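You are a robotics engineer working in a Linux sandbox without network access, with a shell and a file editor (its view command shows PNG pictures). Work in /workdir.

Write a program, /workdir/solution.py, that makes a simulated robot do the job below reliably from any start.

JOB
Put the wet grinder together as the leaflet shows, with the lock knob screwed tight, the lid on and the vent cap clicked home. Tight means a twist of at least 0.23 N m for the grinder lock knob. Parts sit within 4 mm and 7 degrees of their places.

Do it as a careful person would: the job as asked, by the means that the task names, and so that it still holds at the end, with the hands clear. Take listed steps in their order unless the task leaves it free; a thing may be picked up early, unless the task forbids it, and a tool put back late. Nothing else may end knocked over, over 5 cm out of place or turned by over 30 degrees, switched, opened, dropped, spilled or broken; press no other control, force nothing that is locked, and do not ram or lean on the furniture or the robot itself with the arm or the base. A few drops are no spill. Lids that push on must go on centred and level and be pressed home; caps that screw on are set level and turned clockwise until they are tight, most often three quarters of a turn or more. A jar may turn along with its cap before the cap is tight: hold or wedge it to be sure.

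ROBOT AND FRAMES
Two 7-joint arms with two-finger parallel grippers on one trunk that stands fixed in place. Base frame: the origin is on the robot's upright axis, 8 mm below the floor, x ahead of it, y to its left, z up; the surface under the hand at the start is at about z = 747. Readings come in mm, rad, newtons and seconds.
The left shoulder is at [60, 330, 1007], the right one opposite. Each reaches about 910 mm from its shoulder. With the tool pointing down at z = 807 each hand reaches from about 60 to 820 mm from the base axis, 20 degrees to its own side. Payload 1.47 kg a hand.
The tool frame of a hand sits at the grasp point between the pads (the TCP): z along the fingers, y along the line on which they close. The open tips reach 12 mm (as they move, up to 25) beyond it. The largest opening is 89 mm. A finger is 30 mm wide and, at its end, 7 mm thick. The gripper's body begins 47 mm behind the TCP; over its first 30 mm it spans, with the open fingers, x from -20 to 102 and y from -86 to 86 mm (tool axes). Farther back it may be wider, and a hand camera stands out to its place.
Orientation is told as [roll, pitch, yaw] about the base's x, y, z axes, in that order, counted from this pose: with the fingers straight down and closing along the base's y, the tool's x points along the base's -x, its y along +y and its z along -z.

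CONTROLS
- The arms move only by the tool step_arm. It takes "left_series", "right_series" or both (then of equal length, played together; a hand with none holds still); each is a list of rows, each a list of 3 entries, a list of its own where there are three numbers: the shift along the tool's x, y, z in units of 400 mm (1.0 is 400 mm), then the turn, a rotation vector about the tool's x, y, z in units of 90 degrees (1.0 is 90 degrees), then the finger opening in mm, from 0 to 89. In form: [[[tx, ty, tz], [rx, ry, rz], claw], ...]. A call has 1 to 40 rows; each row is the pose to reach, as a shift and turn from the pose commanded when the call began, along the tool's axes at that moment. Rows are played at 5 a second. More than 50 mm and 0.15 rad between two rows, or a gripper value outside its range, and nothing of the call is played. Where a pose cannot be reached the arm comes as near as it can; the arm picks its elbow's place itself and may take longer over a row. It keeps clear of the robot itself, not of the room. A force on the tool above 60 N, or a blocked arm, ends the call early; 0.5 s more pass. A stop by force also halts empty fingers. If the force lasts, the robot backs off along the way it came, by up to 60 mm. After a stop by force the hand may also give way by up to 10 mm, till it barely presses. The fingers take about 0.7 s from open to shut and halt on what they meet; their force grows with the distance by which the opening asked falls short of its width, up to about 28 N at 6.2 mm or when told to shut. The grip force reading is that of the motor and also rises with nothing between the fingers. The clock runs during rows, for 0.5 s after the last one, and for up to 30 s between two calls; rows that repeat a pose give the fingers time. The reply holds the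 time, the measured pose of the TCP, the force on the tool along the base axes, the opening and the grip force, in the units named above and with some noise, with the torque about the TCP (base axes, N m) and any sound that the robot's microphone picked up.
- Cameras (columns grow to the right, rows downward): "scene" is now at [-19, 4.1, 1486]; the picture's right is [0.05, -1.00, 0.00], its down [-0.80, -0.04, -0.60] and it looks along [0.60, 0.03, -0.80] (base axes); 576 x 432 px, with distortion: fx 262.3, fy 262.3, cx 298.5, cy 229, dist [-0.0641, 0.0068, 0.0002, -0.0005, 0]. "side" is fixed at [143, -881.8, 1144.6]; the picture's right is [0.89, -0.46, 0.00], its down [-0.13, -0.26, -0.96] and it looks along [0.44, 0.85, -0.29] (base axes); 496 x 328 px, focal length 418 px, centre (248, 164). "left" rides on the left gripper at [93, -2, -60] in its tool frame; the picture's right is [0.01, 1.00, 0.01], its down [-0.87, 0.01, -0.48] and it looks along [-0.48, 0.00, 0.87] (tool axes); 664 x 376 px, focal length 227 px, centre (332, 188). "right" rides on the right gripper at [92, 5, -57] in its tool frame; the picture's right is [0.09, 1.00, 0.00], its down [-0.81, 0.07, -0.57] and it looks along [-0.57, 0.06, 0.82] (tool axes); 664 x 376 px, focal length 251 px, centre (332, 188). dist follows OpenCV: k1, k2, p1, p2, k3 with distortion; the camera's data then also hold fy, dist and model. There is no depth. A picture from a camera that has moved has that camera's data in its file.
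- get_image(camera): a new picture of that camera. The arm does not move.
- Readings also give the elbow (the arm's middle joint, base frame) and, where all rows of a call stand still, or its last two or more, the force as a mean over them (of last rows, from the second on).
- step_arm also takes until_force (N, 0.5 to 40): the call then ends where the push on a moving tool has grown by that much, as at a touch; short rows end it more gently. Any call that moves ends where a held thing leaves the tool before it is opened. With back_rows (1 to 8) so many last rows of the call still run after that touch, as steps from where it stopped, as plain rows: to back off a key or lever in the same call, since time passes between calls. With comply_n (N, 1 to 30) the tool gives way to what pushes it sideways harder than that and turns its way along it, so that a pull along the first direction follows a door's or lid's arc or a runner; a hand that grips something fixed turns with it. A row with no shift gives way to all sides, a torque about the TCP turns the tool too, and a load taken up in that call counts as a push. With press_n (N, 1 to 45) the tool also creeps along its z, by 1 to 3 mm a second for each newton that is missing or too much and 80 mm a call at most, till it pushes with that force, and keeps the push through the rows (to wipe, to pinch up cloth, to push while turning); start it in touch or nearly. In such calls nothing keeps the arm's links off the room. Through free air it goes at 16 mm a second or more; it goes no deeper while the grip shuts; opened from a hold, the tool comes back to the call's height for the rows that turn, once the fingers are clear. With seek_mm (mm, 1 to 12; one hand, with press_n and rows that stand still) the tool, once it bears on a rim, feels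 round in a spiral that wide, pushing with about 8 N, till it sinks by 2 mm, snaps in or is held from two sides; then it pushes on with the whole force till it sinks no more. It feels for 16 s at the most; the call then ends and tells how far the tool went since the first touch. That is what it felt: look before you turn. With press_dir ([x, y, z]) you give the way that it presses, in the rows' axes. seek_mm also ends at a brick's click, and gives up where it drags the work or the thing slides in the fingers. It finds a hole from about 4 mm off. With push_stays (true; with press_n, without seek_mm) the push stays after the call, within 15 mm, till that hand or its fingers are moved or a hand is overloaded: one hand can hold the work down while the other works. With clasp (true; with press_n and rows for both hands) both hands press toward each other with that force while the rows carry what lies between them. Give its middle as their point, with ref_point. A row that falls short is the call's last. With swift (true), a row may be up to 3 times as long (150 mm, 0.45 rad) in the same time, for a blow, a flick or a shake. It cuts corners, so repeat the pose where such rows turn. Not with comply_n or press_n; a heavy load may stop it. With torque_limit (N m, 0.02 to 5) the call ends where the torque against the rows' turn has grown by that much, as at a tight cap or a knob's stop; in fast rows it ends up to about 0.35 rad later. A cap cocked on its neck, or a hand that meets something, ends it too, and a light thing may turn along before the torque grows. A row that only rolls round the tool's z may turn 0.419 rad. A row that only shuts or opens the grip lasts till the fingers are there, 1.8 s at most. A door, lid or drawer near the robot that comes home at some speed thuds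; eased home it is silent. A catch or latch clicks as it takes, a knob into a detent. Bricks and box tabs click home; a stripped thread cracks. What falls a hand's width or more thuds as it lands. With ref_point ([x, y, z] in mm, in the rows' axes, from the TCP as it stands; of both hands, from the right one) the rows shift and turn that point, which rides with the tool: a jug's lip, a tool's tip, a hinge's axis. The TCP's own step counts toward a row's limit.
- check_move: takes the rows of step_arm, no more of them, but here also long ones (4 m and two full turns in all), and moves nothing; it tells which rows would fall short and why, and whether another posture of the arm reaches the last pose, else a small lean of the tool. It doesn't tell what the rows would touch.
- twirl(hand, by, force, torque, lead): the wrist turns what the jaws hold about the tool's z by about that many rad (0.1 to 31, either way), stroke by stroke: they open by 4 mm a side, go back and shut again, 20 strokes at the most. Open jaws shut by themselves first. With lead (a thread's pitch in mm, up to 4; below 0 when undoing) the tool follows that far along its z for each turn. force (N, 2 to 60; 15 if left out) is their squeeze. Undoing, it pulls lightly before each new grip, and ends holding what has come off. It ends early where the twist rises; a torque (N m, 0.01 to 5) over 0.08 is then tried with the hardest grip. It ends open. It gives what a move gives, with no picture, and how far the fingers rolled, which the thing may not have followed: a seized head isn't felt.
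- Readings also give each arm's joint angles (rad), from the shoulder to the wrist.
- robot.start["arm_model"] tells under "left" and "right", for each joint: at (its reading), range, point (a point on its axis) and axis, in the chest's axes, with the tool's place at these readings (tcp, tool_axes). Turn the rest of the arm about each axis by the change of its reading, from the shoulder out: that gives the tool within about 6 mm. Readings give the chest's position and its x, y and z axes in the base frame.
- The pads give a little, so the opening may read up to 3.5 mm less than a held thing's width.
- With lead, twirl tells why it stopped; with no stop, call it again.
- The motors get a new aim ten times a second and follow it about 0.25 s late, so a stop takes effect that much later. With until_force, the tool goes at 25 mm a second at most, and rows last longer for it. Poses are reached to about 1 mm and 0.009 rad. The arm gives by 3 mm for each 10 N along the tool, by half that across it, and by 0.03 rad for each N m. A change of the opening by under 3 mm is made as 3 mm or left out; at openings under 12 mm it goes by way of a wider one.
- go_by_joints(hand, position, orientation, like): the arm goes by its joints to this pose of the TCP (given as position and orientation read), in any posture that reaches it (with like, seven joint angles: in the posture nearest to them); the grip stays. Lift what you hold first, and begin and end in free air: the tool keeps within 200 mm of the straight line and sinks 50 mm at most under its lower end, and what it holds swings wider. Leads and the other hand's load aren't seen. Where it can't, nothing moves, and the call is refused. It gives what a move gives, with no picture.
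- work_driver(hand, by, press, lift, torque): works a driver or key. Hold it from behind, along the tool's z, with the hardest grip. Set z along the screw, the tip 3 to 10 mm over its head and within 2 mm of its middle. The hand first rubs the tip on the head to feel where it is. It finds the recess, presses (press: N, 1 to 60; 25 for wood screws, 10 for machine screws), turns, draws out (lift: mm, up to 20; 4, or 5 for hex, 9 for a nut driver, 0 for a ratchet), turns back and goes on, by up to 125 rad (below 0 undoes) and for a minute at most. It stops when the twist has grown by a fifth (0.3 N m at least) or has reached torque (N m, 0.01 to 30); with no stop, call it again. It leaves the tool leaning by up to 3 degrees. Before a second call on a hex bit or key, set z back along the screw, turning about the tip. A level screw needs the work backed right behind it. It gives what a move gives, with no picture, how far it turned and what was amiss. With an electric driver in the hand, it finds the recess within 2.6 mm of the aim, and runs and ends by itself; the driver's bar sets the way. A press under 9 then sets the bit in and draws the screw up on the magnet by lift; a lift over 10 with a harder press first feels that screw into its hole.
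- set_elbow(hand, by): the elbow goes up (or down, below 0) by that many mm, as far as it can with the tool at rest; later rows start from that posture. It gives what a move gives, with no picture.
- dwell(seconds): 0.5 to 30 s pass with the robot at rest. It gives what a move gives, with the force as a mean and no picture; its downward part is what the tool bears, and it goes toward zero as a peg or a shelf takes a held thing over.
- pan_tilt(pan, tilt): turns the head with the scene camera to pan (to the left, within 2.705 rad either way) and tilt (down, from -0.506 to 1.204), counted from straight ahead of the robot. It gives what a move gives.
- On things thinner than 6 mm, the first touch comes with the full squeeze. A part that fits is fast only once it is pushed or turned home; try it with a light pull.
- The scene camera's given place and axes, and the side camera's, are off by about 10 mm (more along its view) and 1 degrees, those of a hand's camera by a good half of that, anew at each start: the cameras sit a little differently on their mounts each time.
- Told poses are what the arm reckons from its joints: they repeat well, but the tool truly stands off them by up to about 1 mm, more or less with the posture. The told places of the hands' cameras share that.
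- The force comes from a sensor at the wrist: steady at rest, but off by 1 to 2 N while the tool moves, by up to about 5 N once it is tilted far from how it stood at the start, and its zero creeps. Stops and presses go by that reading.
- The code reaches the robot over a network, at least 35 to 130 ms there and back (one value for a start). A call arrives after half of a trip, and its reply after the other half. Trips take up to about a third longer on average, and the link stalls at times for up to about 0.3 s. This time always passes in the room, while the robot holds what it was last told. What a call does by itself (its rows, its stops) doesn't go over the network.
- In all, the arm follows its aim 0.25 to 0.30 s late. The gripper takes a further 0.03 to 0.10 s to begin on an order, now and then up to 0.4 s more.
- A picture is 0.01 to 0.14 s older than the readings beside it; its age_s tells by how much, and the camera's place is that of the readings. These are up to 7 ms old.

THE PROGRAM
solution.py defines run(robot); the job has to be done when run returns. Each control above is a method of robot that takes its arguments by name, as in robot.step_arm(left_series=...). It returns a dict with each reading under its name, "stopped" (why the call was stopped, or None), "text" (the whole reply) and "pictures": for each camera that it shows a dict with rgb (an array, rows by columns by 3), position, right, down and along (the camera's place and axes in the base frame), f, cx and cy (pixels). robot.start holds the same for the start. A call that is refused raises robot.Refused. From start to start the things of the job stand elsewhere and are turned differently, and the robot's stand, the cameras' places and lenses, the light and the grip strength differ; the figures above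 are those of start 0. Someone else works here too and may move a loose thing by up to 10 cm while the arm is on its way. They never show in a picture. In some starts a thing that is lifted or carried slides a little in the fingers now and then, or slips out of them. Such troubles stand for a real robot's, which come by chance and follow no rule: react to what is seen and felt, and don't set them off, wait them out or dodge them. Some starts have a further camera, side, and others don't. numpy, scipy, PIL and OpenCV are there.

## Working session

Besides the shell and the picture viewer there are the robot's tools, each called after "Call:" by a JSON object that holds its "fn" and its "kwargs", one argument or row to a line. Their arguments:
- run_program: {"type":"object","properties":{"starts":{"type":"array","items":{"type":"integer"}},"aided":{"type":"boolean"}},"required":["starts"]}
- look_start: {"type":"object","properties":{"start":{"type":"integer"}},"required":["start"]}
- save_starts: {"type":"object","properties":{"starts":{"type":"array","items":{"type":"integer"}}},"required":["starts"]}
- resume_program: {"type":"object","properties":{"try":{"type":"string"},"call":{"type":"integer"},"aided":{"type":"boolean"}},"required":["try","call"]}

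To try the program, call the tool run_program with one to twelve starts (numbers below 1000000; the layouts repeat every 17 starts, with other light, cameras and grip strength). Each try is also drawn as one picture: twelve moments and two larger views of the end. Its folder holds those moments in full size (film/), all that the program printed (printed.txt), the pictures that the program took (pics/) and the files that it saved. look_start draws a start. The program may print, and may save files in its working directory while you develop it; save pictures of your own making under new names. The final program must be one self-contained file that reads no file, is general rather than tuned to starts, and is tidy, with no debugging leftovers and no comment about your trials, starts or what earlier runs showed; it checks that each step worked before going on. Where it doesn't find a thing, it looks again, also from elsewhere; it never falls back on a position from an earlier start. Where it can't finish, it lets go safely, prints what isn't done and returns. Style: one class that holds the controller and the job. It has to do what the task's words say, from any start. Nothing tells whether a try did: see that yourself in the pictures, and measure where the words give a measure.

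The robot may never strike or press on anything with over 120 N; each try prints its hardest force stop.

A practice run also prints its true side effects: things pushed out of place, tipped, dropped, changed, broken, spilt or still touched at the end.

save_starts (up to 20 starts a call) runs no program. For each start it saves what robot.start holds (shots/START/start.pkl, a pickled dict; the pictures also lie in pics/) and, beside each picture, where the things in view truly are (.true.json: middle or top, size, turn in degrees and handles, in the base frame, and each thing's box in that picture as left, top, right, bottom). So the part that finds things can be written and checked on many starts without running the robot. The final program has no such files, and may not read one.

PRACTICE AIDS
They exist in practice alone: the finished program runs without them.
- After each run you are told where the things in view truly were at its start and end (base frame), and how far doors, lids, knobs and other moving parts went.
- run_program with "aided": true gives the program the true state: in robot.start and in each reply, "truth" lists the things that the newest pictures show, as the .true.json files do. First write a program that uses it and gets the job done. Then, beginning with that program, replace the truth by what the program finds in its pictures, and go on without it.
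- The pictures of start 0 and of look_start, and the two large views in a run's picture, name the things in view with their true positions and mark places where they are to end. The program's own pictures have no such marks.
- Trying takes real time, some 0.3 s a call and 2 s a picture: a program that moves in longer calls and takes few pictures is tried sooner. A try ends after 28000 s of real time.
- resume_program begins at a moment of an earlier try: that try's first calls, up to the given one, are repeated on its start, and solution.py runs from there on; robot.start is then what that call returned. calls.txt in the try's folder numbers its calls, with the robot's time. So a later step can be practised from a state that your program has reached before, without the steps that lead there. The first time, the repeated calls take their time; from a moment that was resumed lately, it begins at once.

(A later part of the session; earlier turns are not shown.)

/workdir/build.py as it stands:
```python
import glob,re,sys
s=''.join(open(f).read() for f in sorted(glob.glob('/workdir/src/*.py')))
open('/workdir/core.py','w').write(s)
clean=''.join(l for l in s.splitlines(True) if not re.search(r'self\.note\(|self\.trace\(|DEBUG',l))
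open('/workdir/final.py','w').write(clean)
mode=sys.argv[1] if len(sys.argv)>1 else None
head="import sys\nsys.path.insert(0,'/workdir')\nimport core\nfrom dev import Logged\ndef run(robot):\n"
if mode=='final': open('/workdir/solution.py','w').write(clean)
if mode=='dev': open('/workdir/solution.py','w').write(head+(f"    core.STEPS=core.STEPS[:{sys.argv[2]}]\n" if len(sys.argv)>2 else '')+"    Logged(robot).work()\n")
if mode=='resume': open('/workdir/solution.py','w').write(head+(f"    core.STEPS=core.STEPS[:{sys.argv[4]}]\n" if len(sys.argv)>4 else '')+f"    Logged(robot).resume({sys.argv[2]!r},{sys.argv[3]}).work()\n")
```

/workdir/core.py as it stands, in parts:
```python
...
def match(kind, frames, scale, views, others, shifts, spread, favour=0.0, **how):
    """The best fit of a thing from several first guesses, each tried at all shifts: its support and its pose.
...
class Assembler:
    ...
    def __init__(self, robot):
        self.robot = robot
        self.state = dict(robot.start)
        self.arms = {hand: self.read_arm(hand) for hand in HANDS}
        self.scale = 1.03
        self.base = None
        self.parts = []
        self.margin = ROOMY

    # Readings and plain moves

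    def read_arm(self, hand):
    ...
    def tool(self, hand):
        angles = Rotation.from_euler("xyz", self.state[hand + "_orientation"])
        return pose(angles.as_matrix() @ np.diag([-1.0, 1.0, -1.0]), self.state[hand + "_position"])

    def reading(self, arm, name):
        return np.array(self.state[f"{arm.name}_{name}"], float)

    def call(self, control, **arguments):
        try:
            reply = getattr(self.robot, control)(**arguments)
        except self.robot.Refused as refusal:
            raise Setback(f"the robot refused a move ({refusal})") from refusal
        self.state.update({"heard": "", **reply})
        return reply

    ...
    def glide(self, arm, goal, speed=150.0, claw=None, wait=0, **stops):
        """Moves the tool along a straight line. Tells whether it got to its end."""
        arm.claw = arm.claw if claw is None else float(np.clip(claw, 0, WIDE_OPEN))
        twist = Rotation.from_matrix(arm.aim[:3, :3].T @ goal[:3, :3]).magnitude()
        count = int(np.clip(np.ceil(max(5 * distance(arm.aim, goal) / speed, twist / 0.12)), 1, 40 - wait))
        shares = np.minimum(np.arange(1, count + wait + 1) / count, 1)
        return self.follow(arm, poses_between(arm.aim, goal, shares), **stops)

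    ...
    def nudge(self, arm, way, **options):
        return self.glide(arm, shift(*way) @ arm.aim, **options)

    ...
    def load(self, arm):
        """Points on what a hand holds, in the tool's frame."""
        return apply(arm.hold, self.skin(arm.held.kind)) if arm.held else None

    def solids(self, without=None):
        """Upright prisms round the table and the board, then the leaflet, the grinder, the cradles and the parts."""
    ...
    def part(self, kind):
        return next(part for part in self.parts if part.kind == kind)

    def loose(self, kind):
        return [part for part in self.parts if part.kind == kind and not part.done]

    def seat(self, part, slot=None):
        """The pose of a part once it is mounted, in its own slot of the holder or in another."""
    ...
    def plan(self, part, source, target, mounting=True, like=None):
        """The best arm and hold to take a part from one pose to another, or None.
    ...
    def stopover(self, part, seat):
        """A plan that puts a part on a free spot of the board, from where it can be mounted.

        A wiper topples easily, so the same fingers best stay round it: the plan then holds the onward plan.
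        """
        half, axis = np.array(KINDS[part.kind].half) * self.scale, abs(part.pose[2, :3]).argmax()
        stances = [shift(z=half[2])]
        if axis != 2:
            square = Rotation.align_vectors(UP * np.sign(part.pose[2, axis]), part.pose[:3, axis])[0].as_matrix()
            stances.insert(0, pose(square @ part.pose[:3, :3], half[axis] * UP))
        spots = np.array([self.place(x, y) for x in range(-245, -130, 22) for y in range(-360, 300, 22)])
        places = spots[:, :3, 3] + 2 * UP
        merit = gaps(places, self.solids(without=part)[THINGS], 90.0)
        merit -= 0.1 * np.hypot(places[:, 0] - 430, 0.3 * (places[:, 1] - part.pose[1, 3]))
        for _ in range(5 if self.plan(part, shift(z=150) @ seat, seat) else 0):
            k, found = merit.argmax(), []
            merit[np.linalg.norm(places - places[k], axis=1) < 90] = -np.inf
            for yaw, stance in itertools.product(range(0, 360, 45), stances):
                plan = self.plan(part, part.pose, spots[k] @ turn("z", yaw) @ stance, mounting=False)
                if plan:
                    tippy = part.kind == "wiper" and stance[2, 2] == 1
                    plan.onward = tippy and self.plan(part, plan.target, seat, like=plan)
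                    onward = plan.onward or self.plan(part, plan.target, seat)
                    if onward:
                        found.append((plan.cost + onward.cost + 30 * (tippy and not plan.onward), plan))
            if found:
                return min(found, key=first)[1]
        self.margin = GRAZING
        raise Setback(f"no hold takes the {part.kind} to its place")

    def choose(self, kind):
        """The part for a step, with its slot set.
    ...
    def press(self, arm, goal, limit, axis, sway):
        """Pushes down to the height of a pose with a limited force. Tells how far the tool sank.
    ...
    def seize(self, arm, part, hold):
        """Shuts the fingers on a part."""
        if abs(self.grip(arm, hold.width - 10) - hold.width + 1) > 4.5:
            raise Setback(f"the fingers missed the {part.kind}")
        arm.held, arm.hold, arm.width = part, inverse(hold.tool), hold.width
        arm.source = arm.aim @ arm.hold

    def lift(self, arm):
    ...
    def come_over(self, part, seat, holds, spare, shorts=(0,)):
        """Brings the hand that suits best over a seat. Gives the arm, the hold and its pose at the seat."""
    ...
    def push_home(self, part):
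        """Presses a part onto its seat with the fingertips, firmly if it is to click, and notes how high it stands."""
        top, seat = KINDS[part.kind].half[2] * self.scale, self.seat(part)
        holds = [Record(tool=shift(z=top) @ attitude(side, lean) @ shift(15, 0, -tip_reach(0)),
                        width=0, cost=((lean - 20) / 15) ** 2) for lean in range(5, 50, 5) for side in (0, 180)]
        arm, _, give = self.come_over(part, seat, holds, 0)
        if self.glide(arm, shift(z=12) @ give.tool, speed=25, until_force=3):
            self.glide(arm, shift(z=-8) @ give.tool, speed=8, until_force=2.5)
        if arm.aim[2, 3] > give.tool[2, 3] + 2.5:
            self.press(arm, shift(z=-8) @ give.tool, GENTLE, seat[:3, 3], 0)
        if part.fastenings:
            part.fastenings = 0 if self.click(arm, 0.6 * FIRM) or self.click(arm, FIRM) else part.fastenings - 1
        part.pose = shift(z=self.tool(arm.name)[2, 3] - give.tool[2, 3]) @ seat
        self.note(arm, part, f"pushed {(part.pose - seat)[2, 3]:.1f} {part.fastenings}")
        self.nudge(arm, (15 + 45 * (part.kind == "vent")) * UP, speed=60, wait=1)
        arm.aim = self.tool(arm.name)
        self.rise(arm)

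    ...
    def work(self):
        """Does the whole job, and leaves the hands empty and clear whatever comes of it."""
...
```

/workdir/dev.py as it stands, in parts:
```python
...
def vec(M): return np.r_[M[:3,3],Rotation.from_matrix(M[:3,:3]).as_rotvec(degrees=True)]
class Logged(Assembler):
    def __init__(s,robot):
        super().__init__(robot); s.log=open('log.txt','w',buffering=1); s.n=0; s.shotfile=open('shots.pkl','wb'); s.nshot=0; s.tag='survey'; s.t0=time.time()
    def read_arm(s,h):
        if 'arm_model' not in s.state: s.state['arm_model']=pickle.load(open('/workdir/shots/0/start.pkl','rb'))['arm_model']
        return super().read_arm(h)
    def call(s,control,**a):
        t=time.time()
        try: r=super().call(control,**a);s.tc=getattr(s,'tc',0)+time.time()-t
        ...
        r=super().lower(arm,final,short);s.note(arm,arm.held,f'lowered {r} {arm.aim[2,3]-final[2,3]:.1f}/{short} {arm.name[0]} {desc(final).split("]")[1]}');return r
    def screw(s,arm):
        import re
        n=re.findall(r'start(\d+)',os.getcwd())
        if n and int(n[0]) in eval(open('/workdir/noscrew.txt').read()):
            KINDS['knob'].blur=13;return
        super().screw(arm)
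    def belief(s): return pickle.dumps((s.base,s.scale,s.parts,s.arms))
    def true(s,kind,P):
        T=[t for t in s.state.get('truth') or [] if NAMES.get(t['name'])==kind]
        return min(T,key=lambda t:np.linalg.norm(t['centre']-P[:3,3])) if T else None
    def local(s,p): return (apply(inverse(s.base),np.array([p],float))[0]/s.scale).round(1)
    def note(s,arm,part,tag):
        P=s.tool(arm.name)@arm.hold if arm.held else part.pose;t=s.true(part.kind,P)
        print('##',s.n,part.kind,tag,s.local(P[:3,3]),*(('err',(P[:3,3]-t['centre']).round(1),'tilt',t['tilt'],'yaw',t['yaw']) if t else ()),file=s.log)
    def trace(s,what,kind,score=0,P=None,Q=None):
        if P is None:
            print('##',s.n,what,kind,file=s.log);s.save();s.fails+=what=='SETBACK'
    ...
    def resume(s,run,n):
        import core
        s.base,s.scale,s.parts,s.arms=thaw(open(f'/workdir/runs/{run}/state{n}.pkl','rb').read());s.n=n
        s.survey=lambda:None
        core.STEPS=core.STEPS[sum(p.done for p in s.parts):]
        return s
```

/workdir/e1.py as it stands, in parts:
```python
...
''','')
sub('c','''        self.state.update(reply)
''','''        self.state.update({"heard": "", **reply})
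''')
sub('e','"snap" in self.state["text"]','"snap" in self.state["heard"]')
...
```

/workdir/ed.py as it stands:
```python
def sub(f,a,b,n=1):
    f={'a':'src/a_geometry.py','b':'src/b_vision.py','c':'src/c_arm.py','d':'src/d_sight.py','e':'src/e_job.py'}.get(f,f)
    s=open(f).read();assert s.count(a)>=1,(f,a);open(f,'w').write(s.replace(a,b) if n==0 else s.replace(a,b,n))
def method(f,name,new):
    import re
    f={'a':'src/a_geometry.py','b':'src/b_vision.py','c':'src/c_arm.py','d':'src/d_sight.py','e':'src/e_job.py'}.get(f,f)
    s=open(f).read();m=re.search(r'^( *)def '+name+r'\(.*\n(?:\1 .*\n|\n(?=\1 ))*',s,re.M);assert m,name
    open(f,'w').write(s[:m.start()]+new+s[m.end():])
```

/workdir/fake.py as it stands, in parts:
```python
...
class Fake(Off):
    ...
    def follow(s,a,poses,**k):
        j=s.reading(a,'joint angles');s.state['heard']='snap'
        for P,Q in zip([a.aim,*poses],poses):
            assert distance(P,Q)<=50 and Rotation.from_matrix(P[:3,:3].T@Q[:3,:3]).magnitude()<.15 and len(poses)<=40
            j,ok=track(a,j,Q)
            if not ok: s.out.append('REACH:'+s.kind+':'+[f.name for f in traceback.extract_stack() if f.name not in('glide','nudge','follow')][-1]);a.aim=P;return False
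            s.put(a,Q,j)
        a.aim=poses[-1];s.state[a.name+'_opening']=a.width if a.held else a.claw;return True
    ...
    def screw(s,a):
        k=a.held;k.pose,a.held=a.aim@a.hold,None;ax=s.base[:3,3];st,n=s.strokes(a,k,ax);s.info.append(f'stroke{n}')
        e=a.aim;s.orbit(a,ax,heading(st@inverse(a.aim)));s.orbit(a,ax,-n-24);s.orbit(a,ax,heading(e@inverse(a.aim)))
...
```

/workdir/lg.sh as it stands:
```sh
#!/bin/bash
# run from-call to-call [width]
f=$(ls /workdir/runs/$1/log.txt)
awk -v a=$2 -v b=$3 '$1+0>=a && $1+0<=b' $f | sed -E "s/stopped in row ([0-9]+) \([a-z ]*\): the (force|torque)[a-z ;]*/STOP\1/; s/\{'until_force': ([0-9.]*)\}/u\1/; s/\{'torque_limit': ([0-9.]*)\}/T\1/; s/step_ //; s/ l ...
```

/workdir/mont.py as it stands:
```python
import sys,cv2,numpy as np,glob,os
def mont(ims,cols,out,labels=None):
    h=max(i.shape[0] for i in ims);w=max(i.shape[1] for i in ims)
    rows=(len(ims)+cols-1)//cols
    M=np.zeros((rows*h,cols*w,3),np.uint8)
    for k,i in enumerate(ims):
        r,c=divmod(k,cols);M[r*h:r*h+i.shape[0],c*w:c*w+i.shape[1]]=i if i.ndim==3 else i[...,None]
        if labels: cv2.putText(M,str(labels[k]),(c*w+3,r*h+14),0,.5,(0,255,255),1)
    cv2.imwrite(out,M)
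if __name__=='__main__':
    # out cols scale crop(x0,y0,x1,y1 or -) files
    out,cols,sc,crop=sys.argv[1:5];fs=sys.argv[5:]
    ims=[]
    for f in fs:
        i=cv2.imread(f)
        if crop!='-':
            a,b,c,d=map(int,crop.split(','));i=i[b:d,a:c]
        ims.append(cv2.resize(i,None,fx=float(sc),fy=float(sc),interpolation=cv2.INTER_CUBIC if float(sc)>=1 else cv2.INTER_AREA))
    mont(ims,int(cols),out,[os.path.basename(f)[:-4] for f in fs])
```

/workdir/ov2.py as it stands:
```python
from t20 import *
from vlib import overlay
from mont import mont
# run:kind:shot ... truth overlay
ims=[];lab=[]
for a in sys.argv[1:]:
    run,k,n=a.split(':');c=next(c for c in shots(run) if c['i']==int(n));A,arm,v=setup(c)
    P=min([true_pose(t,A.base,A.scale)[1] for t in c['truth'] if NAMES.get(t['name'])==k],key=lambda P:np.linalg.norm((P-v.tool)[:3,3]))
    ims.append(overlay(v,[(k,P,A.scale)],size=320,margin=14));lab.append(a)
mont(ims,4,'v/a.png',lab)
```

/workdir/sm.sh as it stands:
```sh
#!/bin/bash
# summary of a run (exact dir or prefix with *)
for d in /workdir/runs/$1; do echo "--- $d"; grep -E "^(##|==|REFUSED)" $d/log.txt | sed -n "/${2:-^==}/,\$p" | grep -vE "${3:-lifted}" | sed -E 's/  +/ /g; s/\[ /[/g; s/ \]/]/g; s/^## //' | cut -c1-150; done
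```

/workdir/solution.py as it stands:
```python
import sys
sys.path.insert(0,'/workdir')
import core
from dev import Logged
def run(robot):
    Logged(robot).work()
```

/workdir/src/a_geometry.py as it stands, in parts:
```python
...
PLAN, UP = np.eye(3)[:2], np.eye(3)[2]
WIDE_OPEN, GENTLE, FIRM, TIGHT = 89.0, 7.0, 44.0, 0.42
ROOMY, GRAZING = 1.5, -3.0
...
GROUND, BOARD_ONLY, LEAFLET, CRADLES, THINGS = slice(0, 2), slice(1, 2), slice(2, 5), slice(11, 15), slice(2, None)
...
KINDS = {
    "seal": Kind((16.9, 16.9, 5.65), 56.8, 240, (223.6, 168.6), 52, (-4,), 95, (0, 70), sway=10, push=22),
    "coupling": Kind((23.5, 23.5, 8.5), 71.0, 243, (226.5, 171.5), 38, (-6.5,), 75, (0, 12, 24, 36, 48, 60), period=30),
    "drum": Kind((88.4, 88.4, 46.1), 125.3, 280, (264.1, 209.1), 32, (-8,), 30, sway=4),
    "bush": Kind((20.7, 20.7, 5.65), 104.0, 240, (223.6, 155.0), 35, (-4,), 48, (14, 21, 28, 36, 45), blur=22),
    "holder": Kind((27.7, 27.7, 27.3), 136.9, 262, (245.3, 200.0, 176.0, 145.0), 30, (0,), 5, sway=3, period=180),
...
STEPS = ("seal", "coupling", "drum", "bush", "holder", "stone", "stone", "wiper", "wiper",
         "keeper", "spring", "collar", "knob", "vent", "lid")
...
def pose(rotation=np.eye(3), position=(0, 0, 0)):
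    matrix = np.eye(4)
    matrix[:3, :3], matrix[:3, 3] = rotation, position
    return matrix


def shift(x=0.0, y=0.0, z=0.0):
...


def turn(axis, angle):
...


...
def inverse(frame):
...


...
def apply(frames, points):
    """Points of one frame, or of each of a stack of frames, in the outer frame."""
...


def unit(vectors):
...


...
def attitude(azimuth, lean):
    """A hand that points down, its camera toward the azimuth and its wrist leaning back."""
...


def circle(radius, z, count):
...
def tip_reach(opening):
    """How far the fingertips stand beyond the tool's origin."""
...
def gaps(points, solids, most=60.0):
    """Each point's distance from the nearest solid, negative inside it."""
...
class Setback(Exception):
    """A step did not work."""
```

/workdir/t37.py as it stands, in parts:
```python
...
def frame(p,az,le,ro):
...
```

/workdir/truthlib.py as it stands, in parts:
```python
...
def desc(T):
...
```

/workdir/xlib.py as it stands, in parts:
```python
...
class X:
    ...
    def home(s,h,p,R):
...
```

```bash
cd /workdir && python - <<'E'
from ed import *
sub('c','''        self.margin = ROOMY

    # Readings''','''        self.margin = ROOMY
        self.snapped = False

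    # Readings''')
sub('c','''        self.state.update({"heard": "", **reply})
''','''        self.state.update(reply)
        self.snapped |= "snap" in reply.get("heard", "")
''')
sub('e','''        arm.source = arm.aim @ arm.hold
''','''        arm.source, self.snapped = arm.aim @ arm.hold, False
''')
method('e','click','''    def click(self, arm):
        """Pushes down until something has snapped in, aiming toward the shoulder because the arm gives outward."""
        way = unit(0.22 * unit((arm.points[0] - arm.aim[:3, 3]) * (1, 1, 0)) - UP)
        for force in (0.6 * FIRM, FIRM):
            if not self.snapped:
                self.glide(arm, arm.aim, wait=11, press_n=force, press_dir=(way @ arm.aim[:3, :3]).tolist())
''')
sub('e','''            part.fastenings = 0 if self.click(arm, 0.6 * FIRM) or self.click(arm, FIRM) else part.fastenings - 1
''','''            self.click(arm)
            part.fastenings = 0 if self.snapped else part.fastenings - 1
''')
sub('e','''        holds = [Record(tool=shift(z=top) @ attitude(side, lean) @ shift(15, 0, -tip_reach(0)),
                        width=0, cost=((lean - 20) / 15) ** 2) for lean in range(5, 50, 5) for side in (0, 180)]
        arm, _, give = self.come_over(part, seat, holds, 0)
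        if self.glide(arm, shift(z=12) @ give.tool, speed=25, until_force=3):
            self.glide(arm, shift(z=-8) @ give.tool, speed=8, until_force=2.5)
        if arm.aim[2, 3] > give.tool[2, 3] + 2.5:
            self.press(arm, shift(z=-8) @ give.tool, GENTLE, seat[:3, 3], 0)
''','''        arm, home = self.touch(part, seat, [shift(z=top) @ turn("z", side) for side in (0, 180)])
        if arm.aim[2, 3] > home[2, 3] + 2.5:
            self.press(arm, shift(z=-8) @ home, GENTLE, seat[:3, 3], 0)
''')
sub('e','''shift(z=self.tool(arm.name)[2, 3] - give.tool[2, 3]) @ seat''','''shift(z=self.tool(arm.name)[2, 3] - home[2, 3]) @ seat''')
sub('e','''    def click(self, arm):''','''    def touch(self, part, frame, spots):
        """Sets the shut fingers on one of some spots of a part. Gives the arm and the tool's pose with the part at a frame."""
        holds = [Record(tool=spot @ attitude(0, lean) @ shift(15, 0, -tip_reach(0)), width=0, cost=((lean - 20) / 15) ** 2)
                 for lean in range(5, 50, 5) for spot in spots]
        arm, _, give = self.come_over(part, frame, holds, 0)
        if self.glide(arm, shift(z=12) @ give.tool, speed=25, until_force=3):
            self.glide(arm, shift(z=-8) @ give.tool, speed=8, until_force=2.5)
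        return arm, give.tool

    def drag(self, part):
        """Draws a part that is hemmed in toward open space, with the fingertips on its top."""
        skin, things = apply(part.pose, self.skin(part.kind)), self.solids(without=part)[THINGS]
        way = max(circle(40, 0, 18), key=lambda way: np.mean([gaps(skin + k * way, things).min() for k in (0.3, 0.6, 1)]))
        top = inverse(part.pose) @ shift(*part.pose[:2, 3], skin[:, 2].max())
        arm, _ = self.touch(part, part.pose, [top @ turn("z", side) for side in range(-90, 91, 45)])
        self.nudge(arm, way, speed=15, press_n=GENTLE / 2, press_dir=(-arm.aim[2, :3]).tolist())
        self.note(arm, part, f"dragged {way.round()}")
        self.nudge(arm, 30 * UP, speed=60, wait=1)
        arm.aim = self.tool(arm.name)

    def click(self, arm):''')
sub('e','''        for _ in range(5 if self.plan(part, shift(z=150) @ seat, seat) else 0):
''','''        mountable = self.plan(part, shift(z=150) @ seat, seat)
        for _ in range(5 if mountable else 0):
''')
sub('e','''                return min(found, key=first)[1]
        self.margin = GRAZING
''','''                return min(found, key=first)[1]
        if mountable and self.margin == GRAZING:
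            self.drag(part)
        self.margin = GRAZING
''')
sub('fake.py',"j=s.reading(a,'joint angles');s.state['heard']='snap'","j=s.reading(a,'joint angles');s.snapped=True")
s=open('build.py').read()
s+='''if mode=='multi': open('/workdir/solution.py','w').write(head+f"    import dev\\n    run,n,steps={sys.argv[2]}[dev.START]\\n    core.STEPS=core.STEPS[:steps]\\n    Logged(robot).resume(run,n).work()\\n")
'''
open('build.py','w').write(s)
sub('dev.py','class Logged(Assembler):','''import re
START=int((re.findall(r'start(\\d+)',os.getcwd()) or [-1])[0])
OPT=eval(open('/workdir/opts.txt').read())
class Logged(Assembler):''')
method('dev.py','screw','''    def screw(s,arm):
        if OPT.get('noscrew'):
            KINDS['knob'].blur=13;return
        super().screw(arm)
    def lift(s,arm):
        p=arm.held
        if p.kind in OPT.get('drop',()) and not getattr(p,'dropped',0):
            p.dropped=1;s.nudge(arm,14*UP,speed=35);s.nudge(arm,(8+(START*7+s.n)%25)*UP,speed=100);arm.held=None;p.pose=s.tool(arm.name)@arm.hold
            s.glide(arm,shift(z=30)@arm.aim,speed=60,claw=arm.width+5);s.fails-=1
            raise Setback('dev drop '+p.kind)
        super().lift(arm)
    def stopover(s,part,seat):
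        if OPT.pop('drag',0):
            s.drag(part);raise Setback('dev drag')
        r=super().stopover(part,seat);print('##',s.n,'STOPOVER',part.kind,round(r.hold.width),desc(r.take.tool),'onward',bool(r.onward),file=s.log);return r
''')
open('opts.txt','w').write("dict(drag=START==15)")
E
python build.py multi "{7:('028_start7',367,9),15:('028_start15',387,9)}"; cat solution.py; OMP_NUM_THREADS=1 timeout 500 python fake.py real 0 3; cat > t47.py <<'E'
from fake import *
A=Fake(open('runs/028_start15/state387.pkl','rb').read());A.kind='w'
p=A.loose('wiper')[0];A.note=lambda a,p,t:print(t,desc(a.aim));A.drag(p);print(A.out)
E
python t47.py
```

```text
import sys
sys.path.insert(0,'/workdir')
import core
from dev import Logged
def run(robot):
    import dev
    run,n,steps={7:('028_start7',367,9),15:('028_start15',387,9)}[dev.START]
    core.STEPS=core.STEPS[:steps]
    Logged(robot).resume(run,n).work()
0 [660.   6.] ok [] 0 seaL60 couL45+36 druL40 busL40+21 holL40 stoL0 stoR0 wipL5 wipL15 keeR30 sprR28 colR25 knoL25 stroke135 venR10 lidR30
3 [654.  46.] ok [] 0 seaL60 couR45+36 druL40 busR45+36 holR40 stoL0 stoL0 wipL10 wipR15 keeR30 sprR28 colR25 knoR28 stroke90 venR10 lidR30
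2 of 2
dragged [ 14. -38.   0.] [ 556.7 -156.7  785.2] az -90 lean 20 roll 0
[]
```

```bash
cd /workdir && python - <<'E'
from ed import *
sub('e','''        way = max(circle(40, 0, 18), key=lambda way: np.mean([gaps(skin + k * way, things).min() for k in (0.3, 0.6, 1)]))
''','''        ways = circle(40, 0, 18)
        room = gaps(skin + np.linspace(ways / 3, ways, 3)[:, :, None], things)
        way = ways[np.argmax(gaps(part.pose[:3, 3] + ways + 60 * UP, things, 120.0) + 5 * room.min(2).clip(max=3).mean(0))]
''')
E
python build.py; python t47.py
```

```text
dragged [-26. -31.   0.] [ 517.3 -149.7  785.2] az -90 lean 20 roll 0
[]
```

Call:
{"fn": "resume_program", "kwargs": {
  "try": "028_start15",
  "call": 387,
  "aided": true
}}

```text
start 15: the program ran to its end; ended at 894 s after 70 calls; force stops 0; side effects: none; picture: runs/029_start15/film.png
truly, at the start (base frame, mm): blue shaft seal middle [521.0, 341.0, 750.0], turned 158.0 degrees; black drive coupling middle [511.0, 200.0, 752.0], turned 130.0 degrees; steel grinder drum middle [772.0, 288.0, 790.0], turned 80.0 degrees; red thrust bush middle [453.0, 145.0, 750.0], turned -162.0 degrees; white stone holder middle [447.0, 62.0, 771.0], turned 152.0 degrees; roller stone middle [561.0, 112.0, 775.0], turned -7.0 degrees; blue batter wiper middle [539.0, -83.0, 776.0], turned 180.0 degrees; roller stone middle [549.0, 22.0, 775.0], turned 173.0 degrees; blue batter wiper middle [537.0, -143.0, 776.0], turned 159.0 degrees; yellow keeper disc middle [409.0, -323.0, 749.0], turned -6.0 degrees; pressure spring middle [686.0, -248.0, 754.0], turned 11.0 degrees; brass spring collar middle [639.0, -221.0, 749.0], turned 89.0 degrees; clear grinder lid middle [653.0, -410.0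, 766.0], turned -108.0 degrees; grinder lock knob middle [491.0, -287.0, 756.0], turned -162.0 degrees; white vent cap middle [486.0, -195.0, 751.0], turned -79.0 degrees
truly, at the end (base frame, mm): blue shaft seal middle [708.0, -5.0, 802.0], turned -62.0 degrees; black drive coupling middle [708.0, -5.0, 816.0], turned -54.0 degrees; steel grinder drum middle [708.0, -4.0, 871.0], turned 163.0 degrees; red thrust bush middle [708.0, -4.0, 849.0], turned -47.0 degrees; white stone holder middle [708.0, -5.0, 882.0], turned 83.0 degrees; roller stone middle [703.0, -52.0, 874.0], turned -7.0 degrees; blue batter wiper middle [659.0, 2.0, 878.0], turned 173.0 degrees; roller stone middle [714.0, 40.0, 874.0], turned 173.0 degrees; blue batter wiper middle [757.0, -10.0, 878.0], turned -7.0 degrees; yellow keeper disc middle [410.0, -323.0, 749.0], turned -6.0 degrees; pressure spring middle [686.0, -248.0, 754.0], turned 11.0 degrees; brass spring collar middle [639.0, -221.0, 749.0], turned 89.0 degrees; clear grinder lid middle [653.0, -410.0, 766.0], turned -108.0 degrees; grinder lock knob middle [491.0, -287.0, 756.0], turned -162.0 degrees; white vent cap middle [484.0, -197.0, 751.0], turned -78.0 degrees
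Trying again: dev drag.
The grinder is put together.
```

```bash
cd /workdir && ./sm.sh 029_start15; ./lg.sh 029_start15 388 400 170
```

```text
--- /workdir/runs/029_start15
== 387 wiper sim 757.1 real 0 calls 0
392 wiper dragged [-26. -31. 0.] [-149.1 -127.1 15.4] err [10. 16.7 1.4] tilt 107 yaw 171.0
393 SETBACK dev drag
404 p2 find w0.59 next[(0.59, 0.13)] wiper 0.38 [-156. -145.6 14.1] t 105.4 err [0.7 0. 0.1] tilt 106 yaw -9.1 171.0
404 STOPOVER wiper 63 [529.1 -134.9 774.8] az 171 lean 0 roll 15 onward False
410 p3 sight wiper 0.52 [-157.1 -145.8 14.1] t 105.3 err [-0.4 -0. 0.1] tilt 106 yaw -9.3 171.0
413 p4 sight wiper 0.5 [-157.1 -145.7 14.1] t 105.7 err [-0.4 0.1 0.1] tilt 106 yaw -9.2 171.0
430 p5 sight wiper 0.33 [-246.6 191.4 5.6] t 89.4 err [-0.6 2.1 -0.4] tilt 90 yaw -152.0 29.0
433 p6 sight wiper 0.41 [-246.7 192.7 5.6] t 89.8 err [-0.6 3.4 -0.4] tilt 90 yaw -151.6 29.0
442 p7 held wiper 0.38 [-48. 34. 248.1] t 0.2 moved [-0.1 -0.5 -0.7] err [-0.4 -0.7 0.5] tilt 1 yaw -6.8 173.0
442 p7 base base 0.45 [-0.9 -0.3 0.] t 0.0 dyaw 0.0
442 p7 sight holder 0.4 [0.2 0.1 136.9] t 0.0 err [-0.3 0.2 0.2] tilt 0 yaw 83.0 83.0
444 wiper hover [-48.3 0.1 218.9] err [0.1 -0.7 1.] tilt 1 yaw 173.0
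447 wiper lowered True 36.0/36 l az -97 lean 45 roll 0 [-48.1 0.4 168.4] err [0.3 -0.5 1.] tilt 1 yaw 173.0
455 p8 base base 0.46 [-0.2 0.6 0.] t 0.0 dyaw 0.0
455 p8 seated wiper 0.37 [-48.2 0. 133.8] t 0.0 moved [0. 0. 1.2] err [0.1 -0.2 1.1] tilt 2 yaw -7.3 173.0
388 go_by r [ 542.9 -118.8 880. ] az -90 20 0 F [0.6,-1.2,-0.5] [0.15,0.08,-0.03] o 88.8 0.1 
389 r [ 542.7 -118.8 880. ] az -90 20 0 F [0.7,-1.0,-0.6] [0.12,0.09,-0.04] o 0.0 22.1 
390 r [ 542.6 -119.3 805.2] az -90 20 0 F [0.8,-0.5,-0.2] [0.07,0.11,-0.05] o 0.0 22.0 u3 
391 r [ 543.3 -118.9 789.9] az -90 20 0 F [1.0,-0.6,0.2] [0.09,0.11,-0.04] o 0.0 22.2 u2.5 STOP13
392 r [ 519.2 -147.5 787.4] az -90 20 -0 F [2.7,1.9,3.2] [0.19,0.01,-0.06] o 0.0 22.1 {'press_n': 3.5} 
393 r [ 517. -150.1 813.9] az -90 20 0 F [0.1,-0.7,-0.2] [0.11,0.02,-0.02] o 0.0 22.0 
394 r [ 516.9 -149.6 824.1] az -90 20 0 F [0.2,-0.6,-0.3] [0.08,0.03,-0.02] o 0.0 22.2 
395 go_by r [ 461. -105.2 967.7] az -6 27 0 F [0.2,-1.0,-0.5] [0.14,-0.02,0.07] o 0.0 21.9 
396 r [ 460.8 -105.1 967.8] az -6 27 0 F [0.3,-0.6,-0.3] [0.08,0.01,0.04] o 88.8 0.1 
399 go_by r [ 456.6 -232.1 927.7] az 54 47 -0 F [0.4,-0.8,-0.4] [0.14,0.01,0.1] o 88.8 0.1 
```

Call:
{"fn": "resume_program", "kwargs": {
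  "try": "028_start7",
  "call": 367,
  "aided": true
}}

```text
start 7: the program ran to its end; ended at 1255 s after 375 calls; force stops 0; side effects: none; picture: runs/030_start7/film.png
truly, at the start (base frame, mm): blue shaft seal middle [526.0, 200.0, 761.0], turned 13.0 degrees; black drive coupling middle [479.0, 282.0, 759.0], turned -66.0 degrees; steel grinder drum middle [727.0, 158.0, 804.0], turned 74.0 degrees; red thrust bush middle [389.0, 224.0, 761.0], turned 124.0 degrees; white stone holder middle [511.0, 73.0, 784.0], turned 84.0 degrees; roller stone middle [463.0, 6.0, 788.0], turned -11.0 degrees; blue batter wiper middle [432.0, -182.0, 789.0], turned 169.0 degrees; roller stone middle [441.0, -103.0, 788.0], turned 169.0 degrees; blue batter wiper middle [423.0, -216.0, 789.0], turned 160.0 degrees; yellow keeper disc middle [316.0, -243.0, 761.0], turned 107.0 degrees; pressure spring middle [303.0, -342.0, 766.0], turned 54.0 degrees; brass spring collar middle [302.0, -507.0, 761.0], turned 108.0 degrees; clear grinder lid middle [565.0, -457.0, 778.0], turned -171.0 degrees; grinder lock knob middle [312.0, -409.0, 768.0], turned 93.0 degrees; white vent cap middle [427.0, -335.0, 763.0], turned -60.0 degrees; green work board middle [517.0, -149.0, 756.0], turned -101.0 degrees
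truly, at the end (base frame, mm): blue shaft seal middle [607.0, -127.0, 815.0], turned 36.0 degrees; black drive coupling middle [607.0, -127.0, 830.0], turned 139.0 degrees; steel grinder drum middle [606.0, -127.0, 888.0], turned 109.0 degrees; red thrust bush middle [607.0, -126.0, 865.0], turned 168.0 degrees; white stone holder middle [606.0, -127.0, 899.0], turned 78.0 degrees; roller stone middle [597.0, -174.0, 891.0], turned -10.0 degrees; blue batter wiper middle [656.0, -137.0, 895.0], turned -12.0 degrees; roller stone middle [617.0, -80.0, 892.0], turned 166.0 degrees; blue batter wiper middle [555.0, -106.0, 889.0], turned -154.0 degrees; yellow keeper disc middle [316.0, -244.0, 761.0], turned 107.0 degrees; pressure spring middle [303.0, -342.0, 766.0], turned 54.0 degrees; brass spring collar middle [302.0, -507.0, 761.0], turned 108.0 degrees; clear grinder lid middle [565.0, -457.0, 778.0], turned -171.0 degrees; grinder lock knob middle [312.0, -409.0, 768.0], turned 93.0 degrees; white vent cap middle [427.0, -335.0, 763.0], turned -60.0 degrees; green checked napkin middle [458.0, -753.0, 761.0], its own corners [[561.0, -799.0, 744.0], [560.0, -697.0, 744.0], [371.0, -726.0, 744.0], [453.0, -870.0, 747.0]], 29% lying open
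Trying again: the wiper sticks above its place.
Trying again: the wiper is not where it was.
Trying again: no hold takes the wiper to its place.
Trying again: no hold takes the wiper to its place.
Stopped because DEV STOP. Not done: wiper.
```

```bash
cd /workdir && ./sm.sh 030_start7 '^==' xx
```

```text
--- /workdir/runs/030_start7
== 367 wiper sim 612.9 real 0 calls 0
371 p0 sight wiper 0.37 [-152.9 -110.7 28.9] t 38.9 err [-0.8 -5.1 0.5] tilt 30 yaw -12.6 169.0
376 p1 sight wiper 0.4 [-152.2 -115. 28.9] t 42.9 err [-1. -9.6 0.5] tilt 30 yaw -11.0 169.0
381 p2 sight wiper 0.34 [-151.7 -118.4 28.9] t 46.7 err [-1.1 -13.3 0.5] tilt 30 yaw -10.2 169.0
384 p3 sight wiper 0.28 [-150.3 -117.9 28.9] t 38.3 err [0.4 -13. 0.5] tilt 30 yaw -9.6 169.0
389 wiper lifted [-151.7 -118.4 80.] err [-2.2 -13.3 1.3] tilt 29 yaw 169.0
393 p4 held wiper 0.12 [-48.7 -34.8 248.8] t 0.3 moved [-0.4 -2. 1.6] err [-1.5 -12.5 -6.9] tilt 18 yaw -11.1 168.0
393 p4 base base 0.48 [-0.4 -0.3 0.] t 0.0 dyaw 0.0
393 p4 sight holder 0.38 [0.2 0.2 136.9] t 0.0 err [0.7 -0.7 -0.8] tilt 0 yaw 77.7 78.0
395 wiper hover [-48.5 1.1 218.7] err [-1.3 -11.8 -7.7] tilt 18 yaw 168.0
398 wiper lowered True 36.0/36 r az 78 lean 16 roll 0 [-48.3 1.9 166.9] err [-1.9 -11.9 -7.2] tilt 18 yaw 168.0
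406 p5 base base 0.56 [0. -0.1 0.] t 0.0 dyaw 0.0
406 p5 seated wiper 0.04 [-48.2 1. 136.] t 0.0 moved [-0. -0. 3.5] err [-1.1 -11.1 7.2] tilt 19 yaw -13.0 -166.0
410 p6 base base 0.54 [-0.2 0.2 -0.] t 0.0 dyaw 0.1
410 p6 seated wiper 0.04 [-48.3 1. 137.4] t 0.0 moved [-0. 0. 5.] err [-1.2 -10.9 8.7] tilt 19 yaw -10.2 -166.0
419 p9 find w0.31 next[(0.31, 0.09)] wiper 0.09 [-163.2 -77.2 31.5] t 0.0 err [-9. 6. -0.8] tilt 7 yaw 168.6 169.0
424 p10 sight wiper 0.31 [-163.2 -77.4 31.5] t 0.6 err [-9.1 5.8 -0.8] tilt 7 yaw 167.4 169.0
427 p11 sight wiper 0.33 [-163.3 -79.7 31.5] t 3.9 err [-9.6 3.5 -0.8] tilt 7 yaw 166.2 169.0
432 wiper lifted [-163.4 -78.1 82.7] err [-10.4 3.1 0.1] tilt 1 yaw 166.0
437 p12 held wiper 0.12 [42.9 -0.2 258.1] t 0.1 moved [-5.9 1.3 11.] err [-15.4 3.1 10.8] tilt 1 yaw 167.8 168.0
437 p12 base base 0.65 [1.1 0.3 -0.] t 0.0 dyaw -0.0
437 p12 sight holder 0.19 [-0.1 0.4 136.9] t 0.0 err [1.6 -0.3 0.2] tilt 0 yaw 78.4 79.0
441 p13 sight holder 0.41 [-0.6 0.2 136.9] t 0.0 err [1. -0.4 0.2] tilt 0 yaw 78.4 79.0
445 wiper hover [47. -0.7 218.8] err [-16. 2.9 11.4] tilt 1 yaw 169.0
484 wiper lowered False 72.0/0 r az -12 lean 15 roll -0 [47.2 0.3 201.2] err [-15.6 2.8 10.9] tilt 1 yaw 168.0
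488 p14 held wiper 0.12 [41.5 -1.4 257.4] t 0.1 moved [-0.1 0. 0.1] err [-15.9 3.3 11.1] tilt 1 yaw 167.6 168.0
488 p14 base base 0.65 [-0.1 -0.1 -0.] t 0.0 dyaw -0.0
488 p14 sight holder 0.18 [-0.5 0.1 136.9] t 0.0 err [1.1 0.4 0.2] tilt 0 yaw 76.4 77.0
492 p15 sight holder 0.41 [-1.1 -0.6 136.9] t 0.0 err [0.3 -0.2 0.2] tilt 0 yaw 76.9 77.0
496 wiper hover [47.1 -1.9 219.] err [-15.3 3.5 17.6] tilt 0 yaw 167.0
594 wiper lowered False 77.8/0 r az -13 lean 15 roll -0 [52. -2.8 207.5] err [-15.4 3.6 17.5] tilt 0 yaw 167.0
595 SETBACK the wiper sticks above its place
612 p18 find w0.37 next[(0.37, 0.1)] wiper 0.24 [-143.7 -77.9 31.6] t 0.0 err [5. -0.6 -13.7] tilt 0 yaw -12.1 166.0
612 p18 find w0.20 next[(0.2, 0.12)] wiper 0.23 [-143.3 -78. 31.6] t 0.0 err [5.5 -0.8 -13.7] tilt 0 yaw -12.6 166.0
616 p19 sight wiper 0.37 [-138.9 -78.4 31.6] t 0.1 err [9.9 -2.1 -13.7] tilt 0 yaw -13.2 166.0
621 p20 sight wiper 0.44 [-133.8 -82.2 31.6] t 4.0 err [14.5 -7.1 -13.7] tilt 0 yaw -14.0 166.0
626 p21 sight wiper 0.47 [-137.8 -80.6 31.6] t 2.6 err [10.6 -4.6 -13.7] tilt 0 yaw -13.9 166.0
629 p22 sight wiper 0.43 [-135. -79.2 31.6] t 0.6 err [13.8 -3.8 -13.7] tilt 0 yaw -11.9 166.0
634 wiper lifted [-135.5 -79.5 82.4] err [13.3 -3. -14.2] tilt 0 yaw 168.0
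639 p23 held wiper 0.38 [55.1 -3. 257.] t 0.1 moved [8.4 -2. 10.] err [-4.2 0.8 -4.4] tilt 1 yaw 166.9 -13.0
639 p23 base base 0.65 [-0.9 0. -0.] t 0.0 dyaw 0.0
639 p23 sight holder 0.35 [-0.2 0.2 136.9] t 0.0 err [1.4 0.6 0.2] tilt 0 yaw 77.6 78.0
641 wiper hover [48. -0.8 219.1] err [-4. 0.7 -4.3] tilt 1 yaw -13.0
666 wiper lowered True 23.6/0 r az -13 lean 15 roll 0 [48.8 -0.5 155.1] err [-1.2 -0.1 -8.7] tilt 11 yaw -13.0
674 p24 base base 0.51 [-0.5 -0.5 -0.] t 0.0 dyaw -0.0
674 p24 seated wiper 0.23 [48.1 -0.8 166.1] t 0.1 moved [-0.1 0.1 35.3] err [-1.5 -0.7 2.9] tilt 9 yaw 164.5 -12.0
678 p25 base base 0.5 [-0.1 0.2 -0.] t 0.0 dyaw 0.0
678 p25 seated wiper 0.18 [48.1 -0.8 161.8] t 0.0 moved [-0. 0. 30.8] err [-1.6 -0.5 -1.5] tilt 9 yaw 169.6 -12.0
697 wiper lowered True 27.1/0 r az -12 lean 5 roll 0 [48.2 -0.1 158.4] err [-2.4 0.2 -1.2] tilt 8 yaw -12.0
705 p26 base base 0.51 [-0. -0.3 -0.] t 0.0 dyaw -0.0
705 p26 seated wiper 0.37 [48.2 -0.8 134.4] t 0.1 moved [0. -0. 1.9] err [0.4 -0.9 1.6] tilt 2 yaw 166.7 -12.0
== 705 wiper sim 1132.9 real 1942 calls 1812
711 p27 sight wiper 0.06 [-151.2 -79.5 31.6] t 0.1 err [-120.7 -72. -100.7] tilt 28 yaw -15.0 -154.0
711 SETBACK the wiper is not where it was
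722 p30 find w0.08 next[(0.08, 0.08)] wiper 0.08 [-66.4 29.8 12.8] t 77.5 err [-10.6 23.4 -120.5] tilt 28 yaw -10.5 -154.0
722 SETBACK no hold takes the wiper to its place
732 p33 find w0.41 next[(0.41, 0.09)] wiper 0.09 [40.1 120.8 26.3] t 38.1 err [17.1 126.4 -112.3] tilt 2 yaw 77.6 -12.0
738 wiper dragged [14. 38. 0.] [40.1 120.8 26.3] err [17.1 126.4 -112.3] tilt 2 yaw -12.0
739 SETBACK no hold takes the wiper to its place
```

```bash
cd /workdir && python - <<'E'
import json,glob
for n in (0,17,34,51,1,18,35,52):
    T={}
    for f in glob.glob(f'shots/{n}/pics/*.true.json'):
        d=json.load(open(f));d=d if isinstance(d,list) else d.get('things',d)
        for t in d:
            if 'wiper' in t['name'] or 'base' in t['name'] or 'drum' in t['name']: T[(t['name'][-8:],tuple(round(x) for x in t.get('centre',t.get('middle',t.get('top',[0])))))]=t.get('yaw',t.get('turn'))
    print(n,T)
E
cat > t48.py <<'E'
import re,glob,sys,collections,numpy as np
S=collections.defaultdict(list)
for f in [f for p in sys.argv[1:] for f in glob.glob(f'runs/{p}*/log.txt')]:
    first={}
    for l in open(f):
        m=re.match(r'## (\d+) p\d+ (find|sight|held|seated).* (\w+) (-?[\d.]+) \[.*err \[(.*?)\]',l)
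        if not m: continue
        n,what,k,s,e=m.groups();e=np.linalg.norm([float(x) for x in e.split()]);s=float(s)
        if what=='find' and int(n)<60: first[k]=min(s,first.get(k,9))
        S[k,what,e<4.5].append((s,s/first.get(k,np.nan)))
for k in 'seal coupling drum bush holder stone wiper keeper spring collar knob vent lid'.split():
    print(k.ljust(8),' | '.join(f"{w} {np.min(S[k,w,True],0)[0]:.2f} {np.median(S[k,w,True],0)[0]:.2f} r{np.min(S[k,w,True],0)[1]:.2f}"+(f" BAD{sorted(s for s,_ in S[k,w,False])}" if S[k,w,False] else '') for w in ('find','sight','held','seated') if S[k,w,True]))
E
python t48.py 028 027
```

```text
0 {('der drum', (698, 341, 805)): 119.0, ('er wiper', (508, -55, 790)): -178.0, ('er wiper', (505, -122, 791)): 179.0, ('der base', (659, -41, 868)): -91.0}
17 {('der drum', (698, 341, 805)): 119.0, ('er wiper', (507, -55, 790)): -178.0, ('er wiper', (505, -122, 791)): 179.0}
34 {('der drum', (698, 341, 805)): 119.0, ('er wiper', (508, -55, 790)): -178.0, ('er wiper', (505, -122, 791)): 179.0, ('der base', (659, -41, 868)): -91.0}
51 {('der drum', (698, 341, 805)): 119.0, ('er wiper', (507, -55, 790)): -178.0, ('er wiper', (505, -122, 791)): 179.0}
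1 {('der drum', (807, 283, 799)): 121.0, ('er wiper', (592, -119, 784)): 165.0, ('er wiper', (581, -159, 784)): 176.0, ('der base', (748, -68, 865)): -93.0}
18 {('der drum', (807, 283, 799)): 121.0, ('er wiper', (592, -119, 784)): 165.0, ('er wiper', (582, -159, 784)): 176.0}
35 {('der drum', (807, 283, 799)): 121.0, ('er wiper', (592, -119, 784)): 165.0, ('er wiper', (582, -159, 784)): 176.0, ('der base', (748, -68, 865)): -93.0}
52 {('der drum', (807, 283, 799)): 121.0, ('er wiper', (592, -118, 784)): 165.0, ('er wiper', (582, -159, 784)): 176.0}
seal     find 0.55 0.59 r1.00 | sight 0.32 0.60 r0.58 BAD[0.0] | held 0.23 0.32 r0.42 | seated 0.30 0.45 r0.55
coupling find 0.28 0.31 r1.00 | sight 0.30 0.37 r1.00 BAD[0.01] | held 0.27 0.36 r0.90 BAD[0.23] | seated 0.24 0.32 r0.83
drum     find 0.40 0.42 r1.00 | sight 0.26 0.40 r0.62 | held 0.17 0.34 r0.40 | seated 0.38 0.43 r0.87
bush     find 0.47 0.62 r1.00 | sight 0.25 0.59 r0.42 | held 0.24 0.41 r0.51 | seated 0.17 0.25 r0.29
holder   find 0.32 0.34 r1.00 | sight 0.15 0.38 r0.42 BAD[0.0, 0.0] | held 0.22 0.29 r0.58 | seated 0.24 0.34 r0.73 BAD[0.33]
stone    find 0.17 0.19 r1.00 | sight 0.15 0.18 r0.83 | held 0.10 0.23 r0.53
wiper    find 0.29 0.39 r0.76 BAD[0.35, 0.37] | sight 0.24 0.50 r0.69 BAD[0.13, 0.15, 0.16, 0.17, 0.18, 0.2, 0.22, 0.22, 0.24] | held 0.26 0.41 r0.74 | seated 0.24 0.38 r0.67
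keeper   find 0.48 0.54 r1.00 | sight 0.41 0.50 r0.77 | held 0.32 0.44 r0.67 | seated 0.26 0.33 r0.52
spring   find 0.20 0.26 r1.00 | sight 0.24 0.30 r0.97 BAD[0.01] | held 0.11 0.21 r0.41 | seated 0.21 0.34 r0.88 BAD[0.3]
collar   find 0.35 0.46 r1.00 | sight 0.37 0.46 r0.84 | held 0.21 0.26 r0.46 | seated 0.19 0.23 r0.37
knob     find 0.33 0.37 r1.00 | sight 0.28 0.34 r0.79 | held 0.24 0.30 r0.63 | seated 0.24 0.28 r0.63
vent     find 0.51 0.58 r1.00 | sight 0.34 0.47 r0.61 BAD[0.02] | held 0.36 0.47 r0.68 | seated 0.33 0.42 r0.57
lid      find 0.19 0.23 r1.00 BAD[0.14] | sight 0.19 0.24 r0.86 BAD[0.13, 0.14, 0.16] | held 0.12 0.19 r0.55 | seated 0.16 0.20 r0.64 BAD[0.1, 0.11, 0.23, 0.25]
```

```bash
cd /workdir && sed -n 100,389p src/b_vision.py | grep -n "^def " ; sed -n '/^def match/,/^def [a-z_]*(/p;/^def refine/,/^def [a-z_]*(/p' src/b_vision.py; python ov2.py 030_start7:wiper:0 030_start7:wiper:3 030_start7:wiper:4 030_start7:wiper:5
```

```text
2:def hidden(points, eye, solids):
23:def edges(solids, eye, others):
44:def make_view(shot, hand, tool, opening):
53:def adjust(view, lens):
68:def project(view, points):
73:def sample(image, pixels, method=cv2.INTER_LINEAR):
81:def lattice(directions, extent, step):
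88:def motion(offset):
93:def tints(rgb):
99:def likeness(shades, middle, spread):
103:def cues(view, kind):
123:def colour_map(kind, views, points):
130:def ring_mean(cells, inner, outer):
138:def map_points(height):
144:def drawn(view, solids, others):
151:def support(kind, frame, scale, views, others, shifts=np.zeros((1, 3))):
163:def nearest_edges(view, kind, pixels, normals, reach):
178:def refine(kind, frame, scale, views, others, spread, axes=None, reaches=(3, 2, 1.5, 1.5)):
208:def match(kind, frames, scale, views, others, shifts, spread, favour=0.0, **how):
221:def round_board(margin):
226:def rough_base(views):
237:def fine_base(frame, views):
244:def colour_at(views, points):
250:def fingertips(views):
260:def calibrate(views):
def refine(kind, frame, scale, views, others, spread, axes=None, reaches=(3, 2, 1.5, 1.5)):
    """Fits a thing's pose and scale to the edges in the views.

    Spread tells how far it may shift along the axes, turn about them and grow. The axes default to its own heading.
    """
    prior, first_scale, stiffness = frame, scale, np.diag(np.maximum(spread, 1e-5) ** -2.0)
    axes = turn("z", heading(frame))[:3, :3] if axes is None else axes
    for reach in reaches:
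        rows, offsets, weights = [], [], []
        for view in views:
            points, pixels, normals = drawn(view, placed(kind, frame, scale), others)
            offset, weight = nearest_edges(view, kind, pixels, normals, reach)
            depth = np.maximum((points - view.camera[:3, 3]) @ view.camera[:3, 2], 1)
            slopes = np.c_[normals * view.focal, -((pixels - view.centre) * normals).sum(1)] / depth[:, None]
            slopes, levers = slopes @ view.camera[:3, :3].T, points - frame[:3, 3]
            rows.append(np.c_[slopes @ axes, np.radians(np.cross(levers, slopes)) @ axes, (slopes * levers).sum(1)])
            offsets.append(offset)
            weights.append(weight * 200 / (weight.sum() + 30))
        rows, offsets, weights = np.vstack(rows), np.concatenate(offsets), np.concatenate(weights)
        twist = Rotation.from_matrix(frame[:3, :3] @ prior[:3, :3].T).as_rotvec(degrees=True)
        apart = np.r_[(frame[:3, 3] - prior[:3, 3]) @ axes, twist @ axes, scale / first_scale - 1]
        step = np.zeros(7)
        for tolerance in (reach, reach / 2, reach / 3, reach / 3):
            weighted = rows.T * weights / (1 + ((offsets - rows @ step) / tolerance) ** 2)
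            step = np.linalg.solve(weighted @ rows + stiffness, weighted @ offsets - stiffness @ apart)
        pivot = pose(axes, frame[:3, 3])
        frame, scale = pivot @ motion(step) @ inverse(pivot) @ frame, scale * (1 + step[6])
    return frame, scale


def match(kind, frames, scale, views, others, shifts, spread, favour=0.0, **how):
def match(kind, frames, scale, views, others, shifts, spread, favour=0.0, **how):
    """The best fit of a thing from several first guesses, each tried at all shifts: its support and its pose.

    Favour is the extra weight of small shifts.
    """
    guesses, weights = [], 1 + favour / (1 + (shifts ** 2).sum(1) / 9)
    for frame in frames:
        scores = weights * support(kind, frame, scale, views, others, shifts)
        guesses.append((scores.max(), shift(*shifts[scores.argmax()]) @ frame))
    fits = [refine(kind, frame, scale, views, others, spread, **how)[0] for _, frame in sorted(guesses, key=first)[-2:]]
    return max(((support(kind, fit, scale, views, others)[0], fit) for fit in fits), key=first)


def round_board(margin):
```

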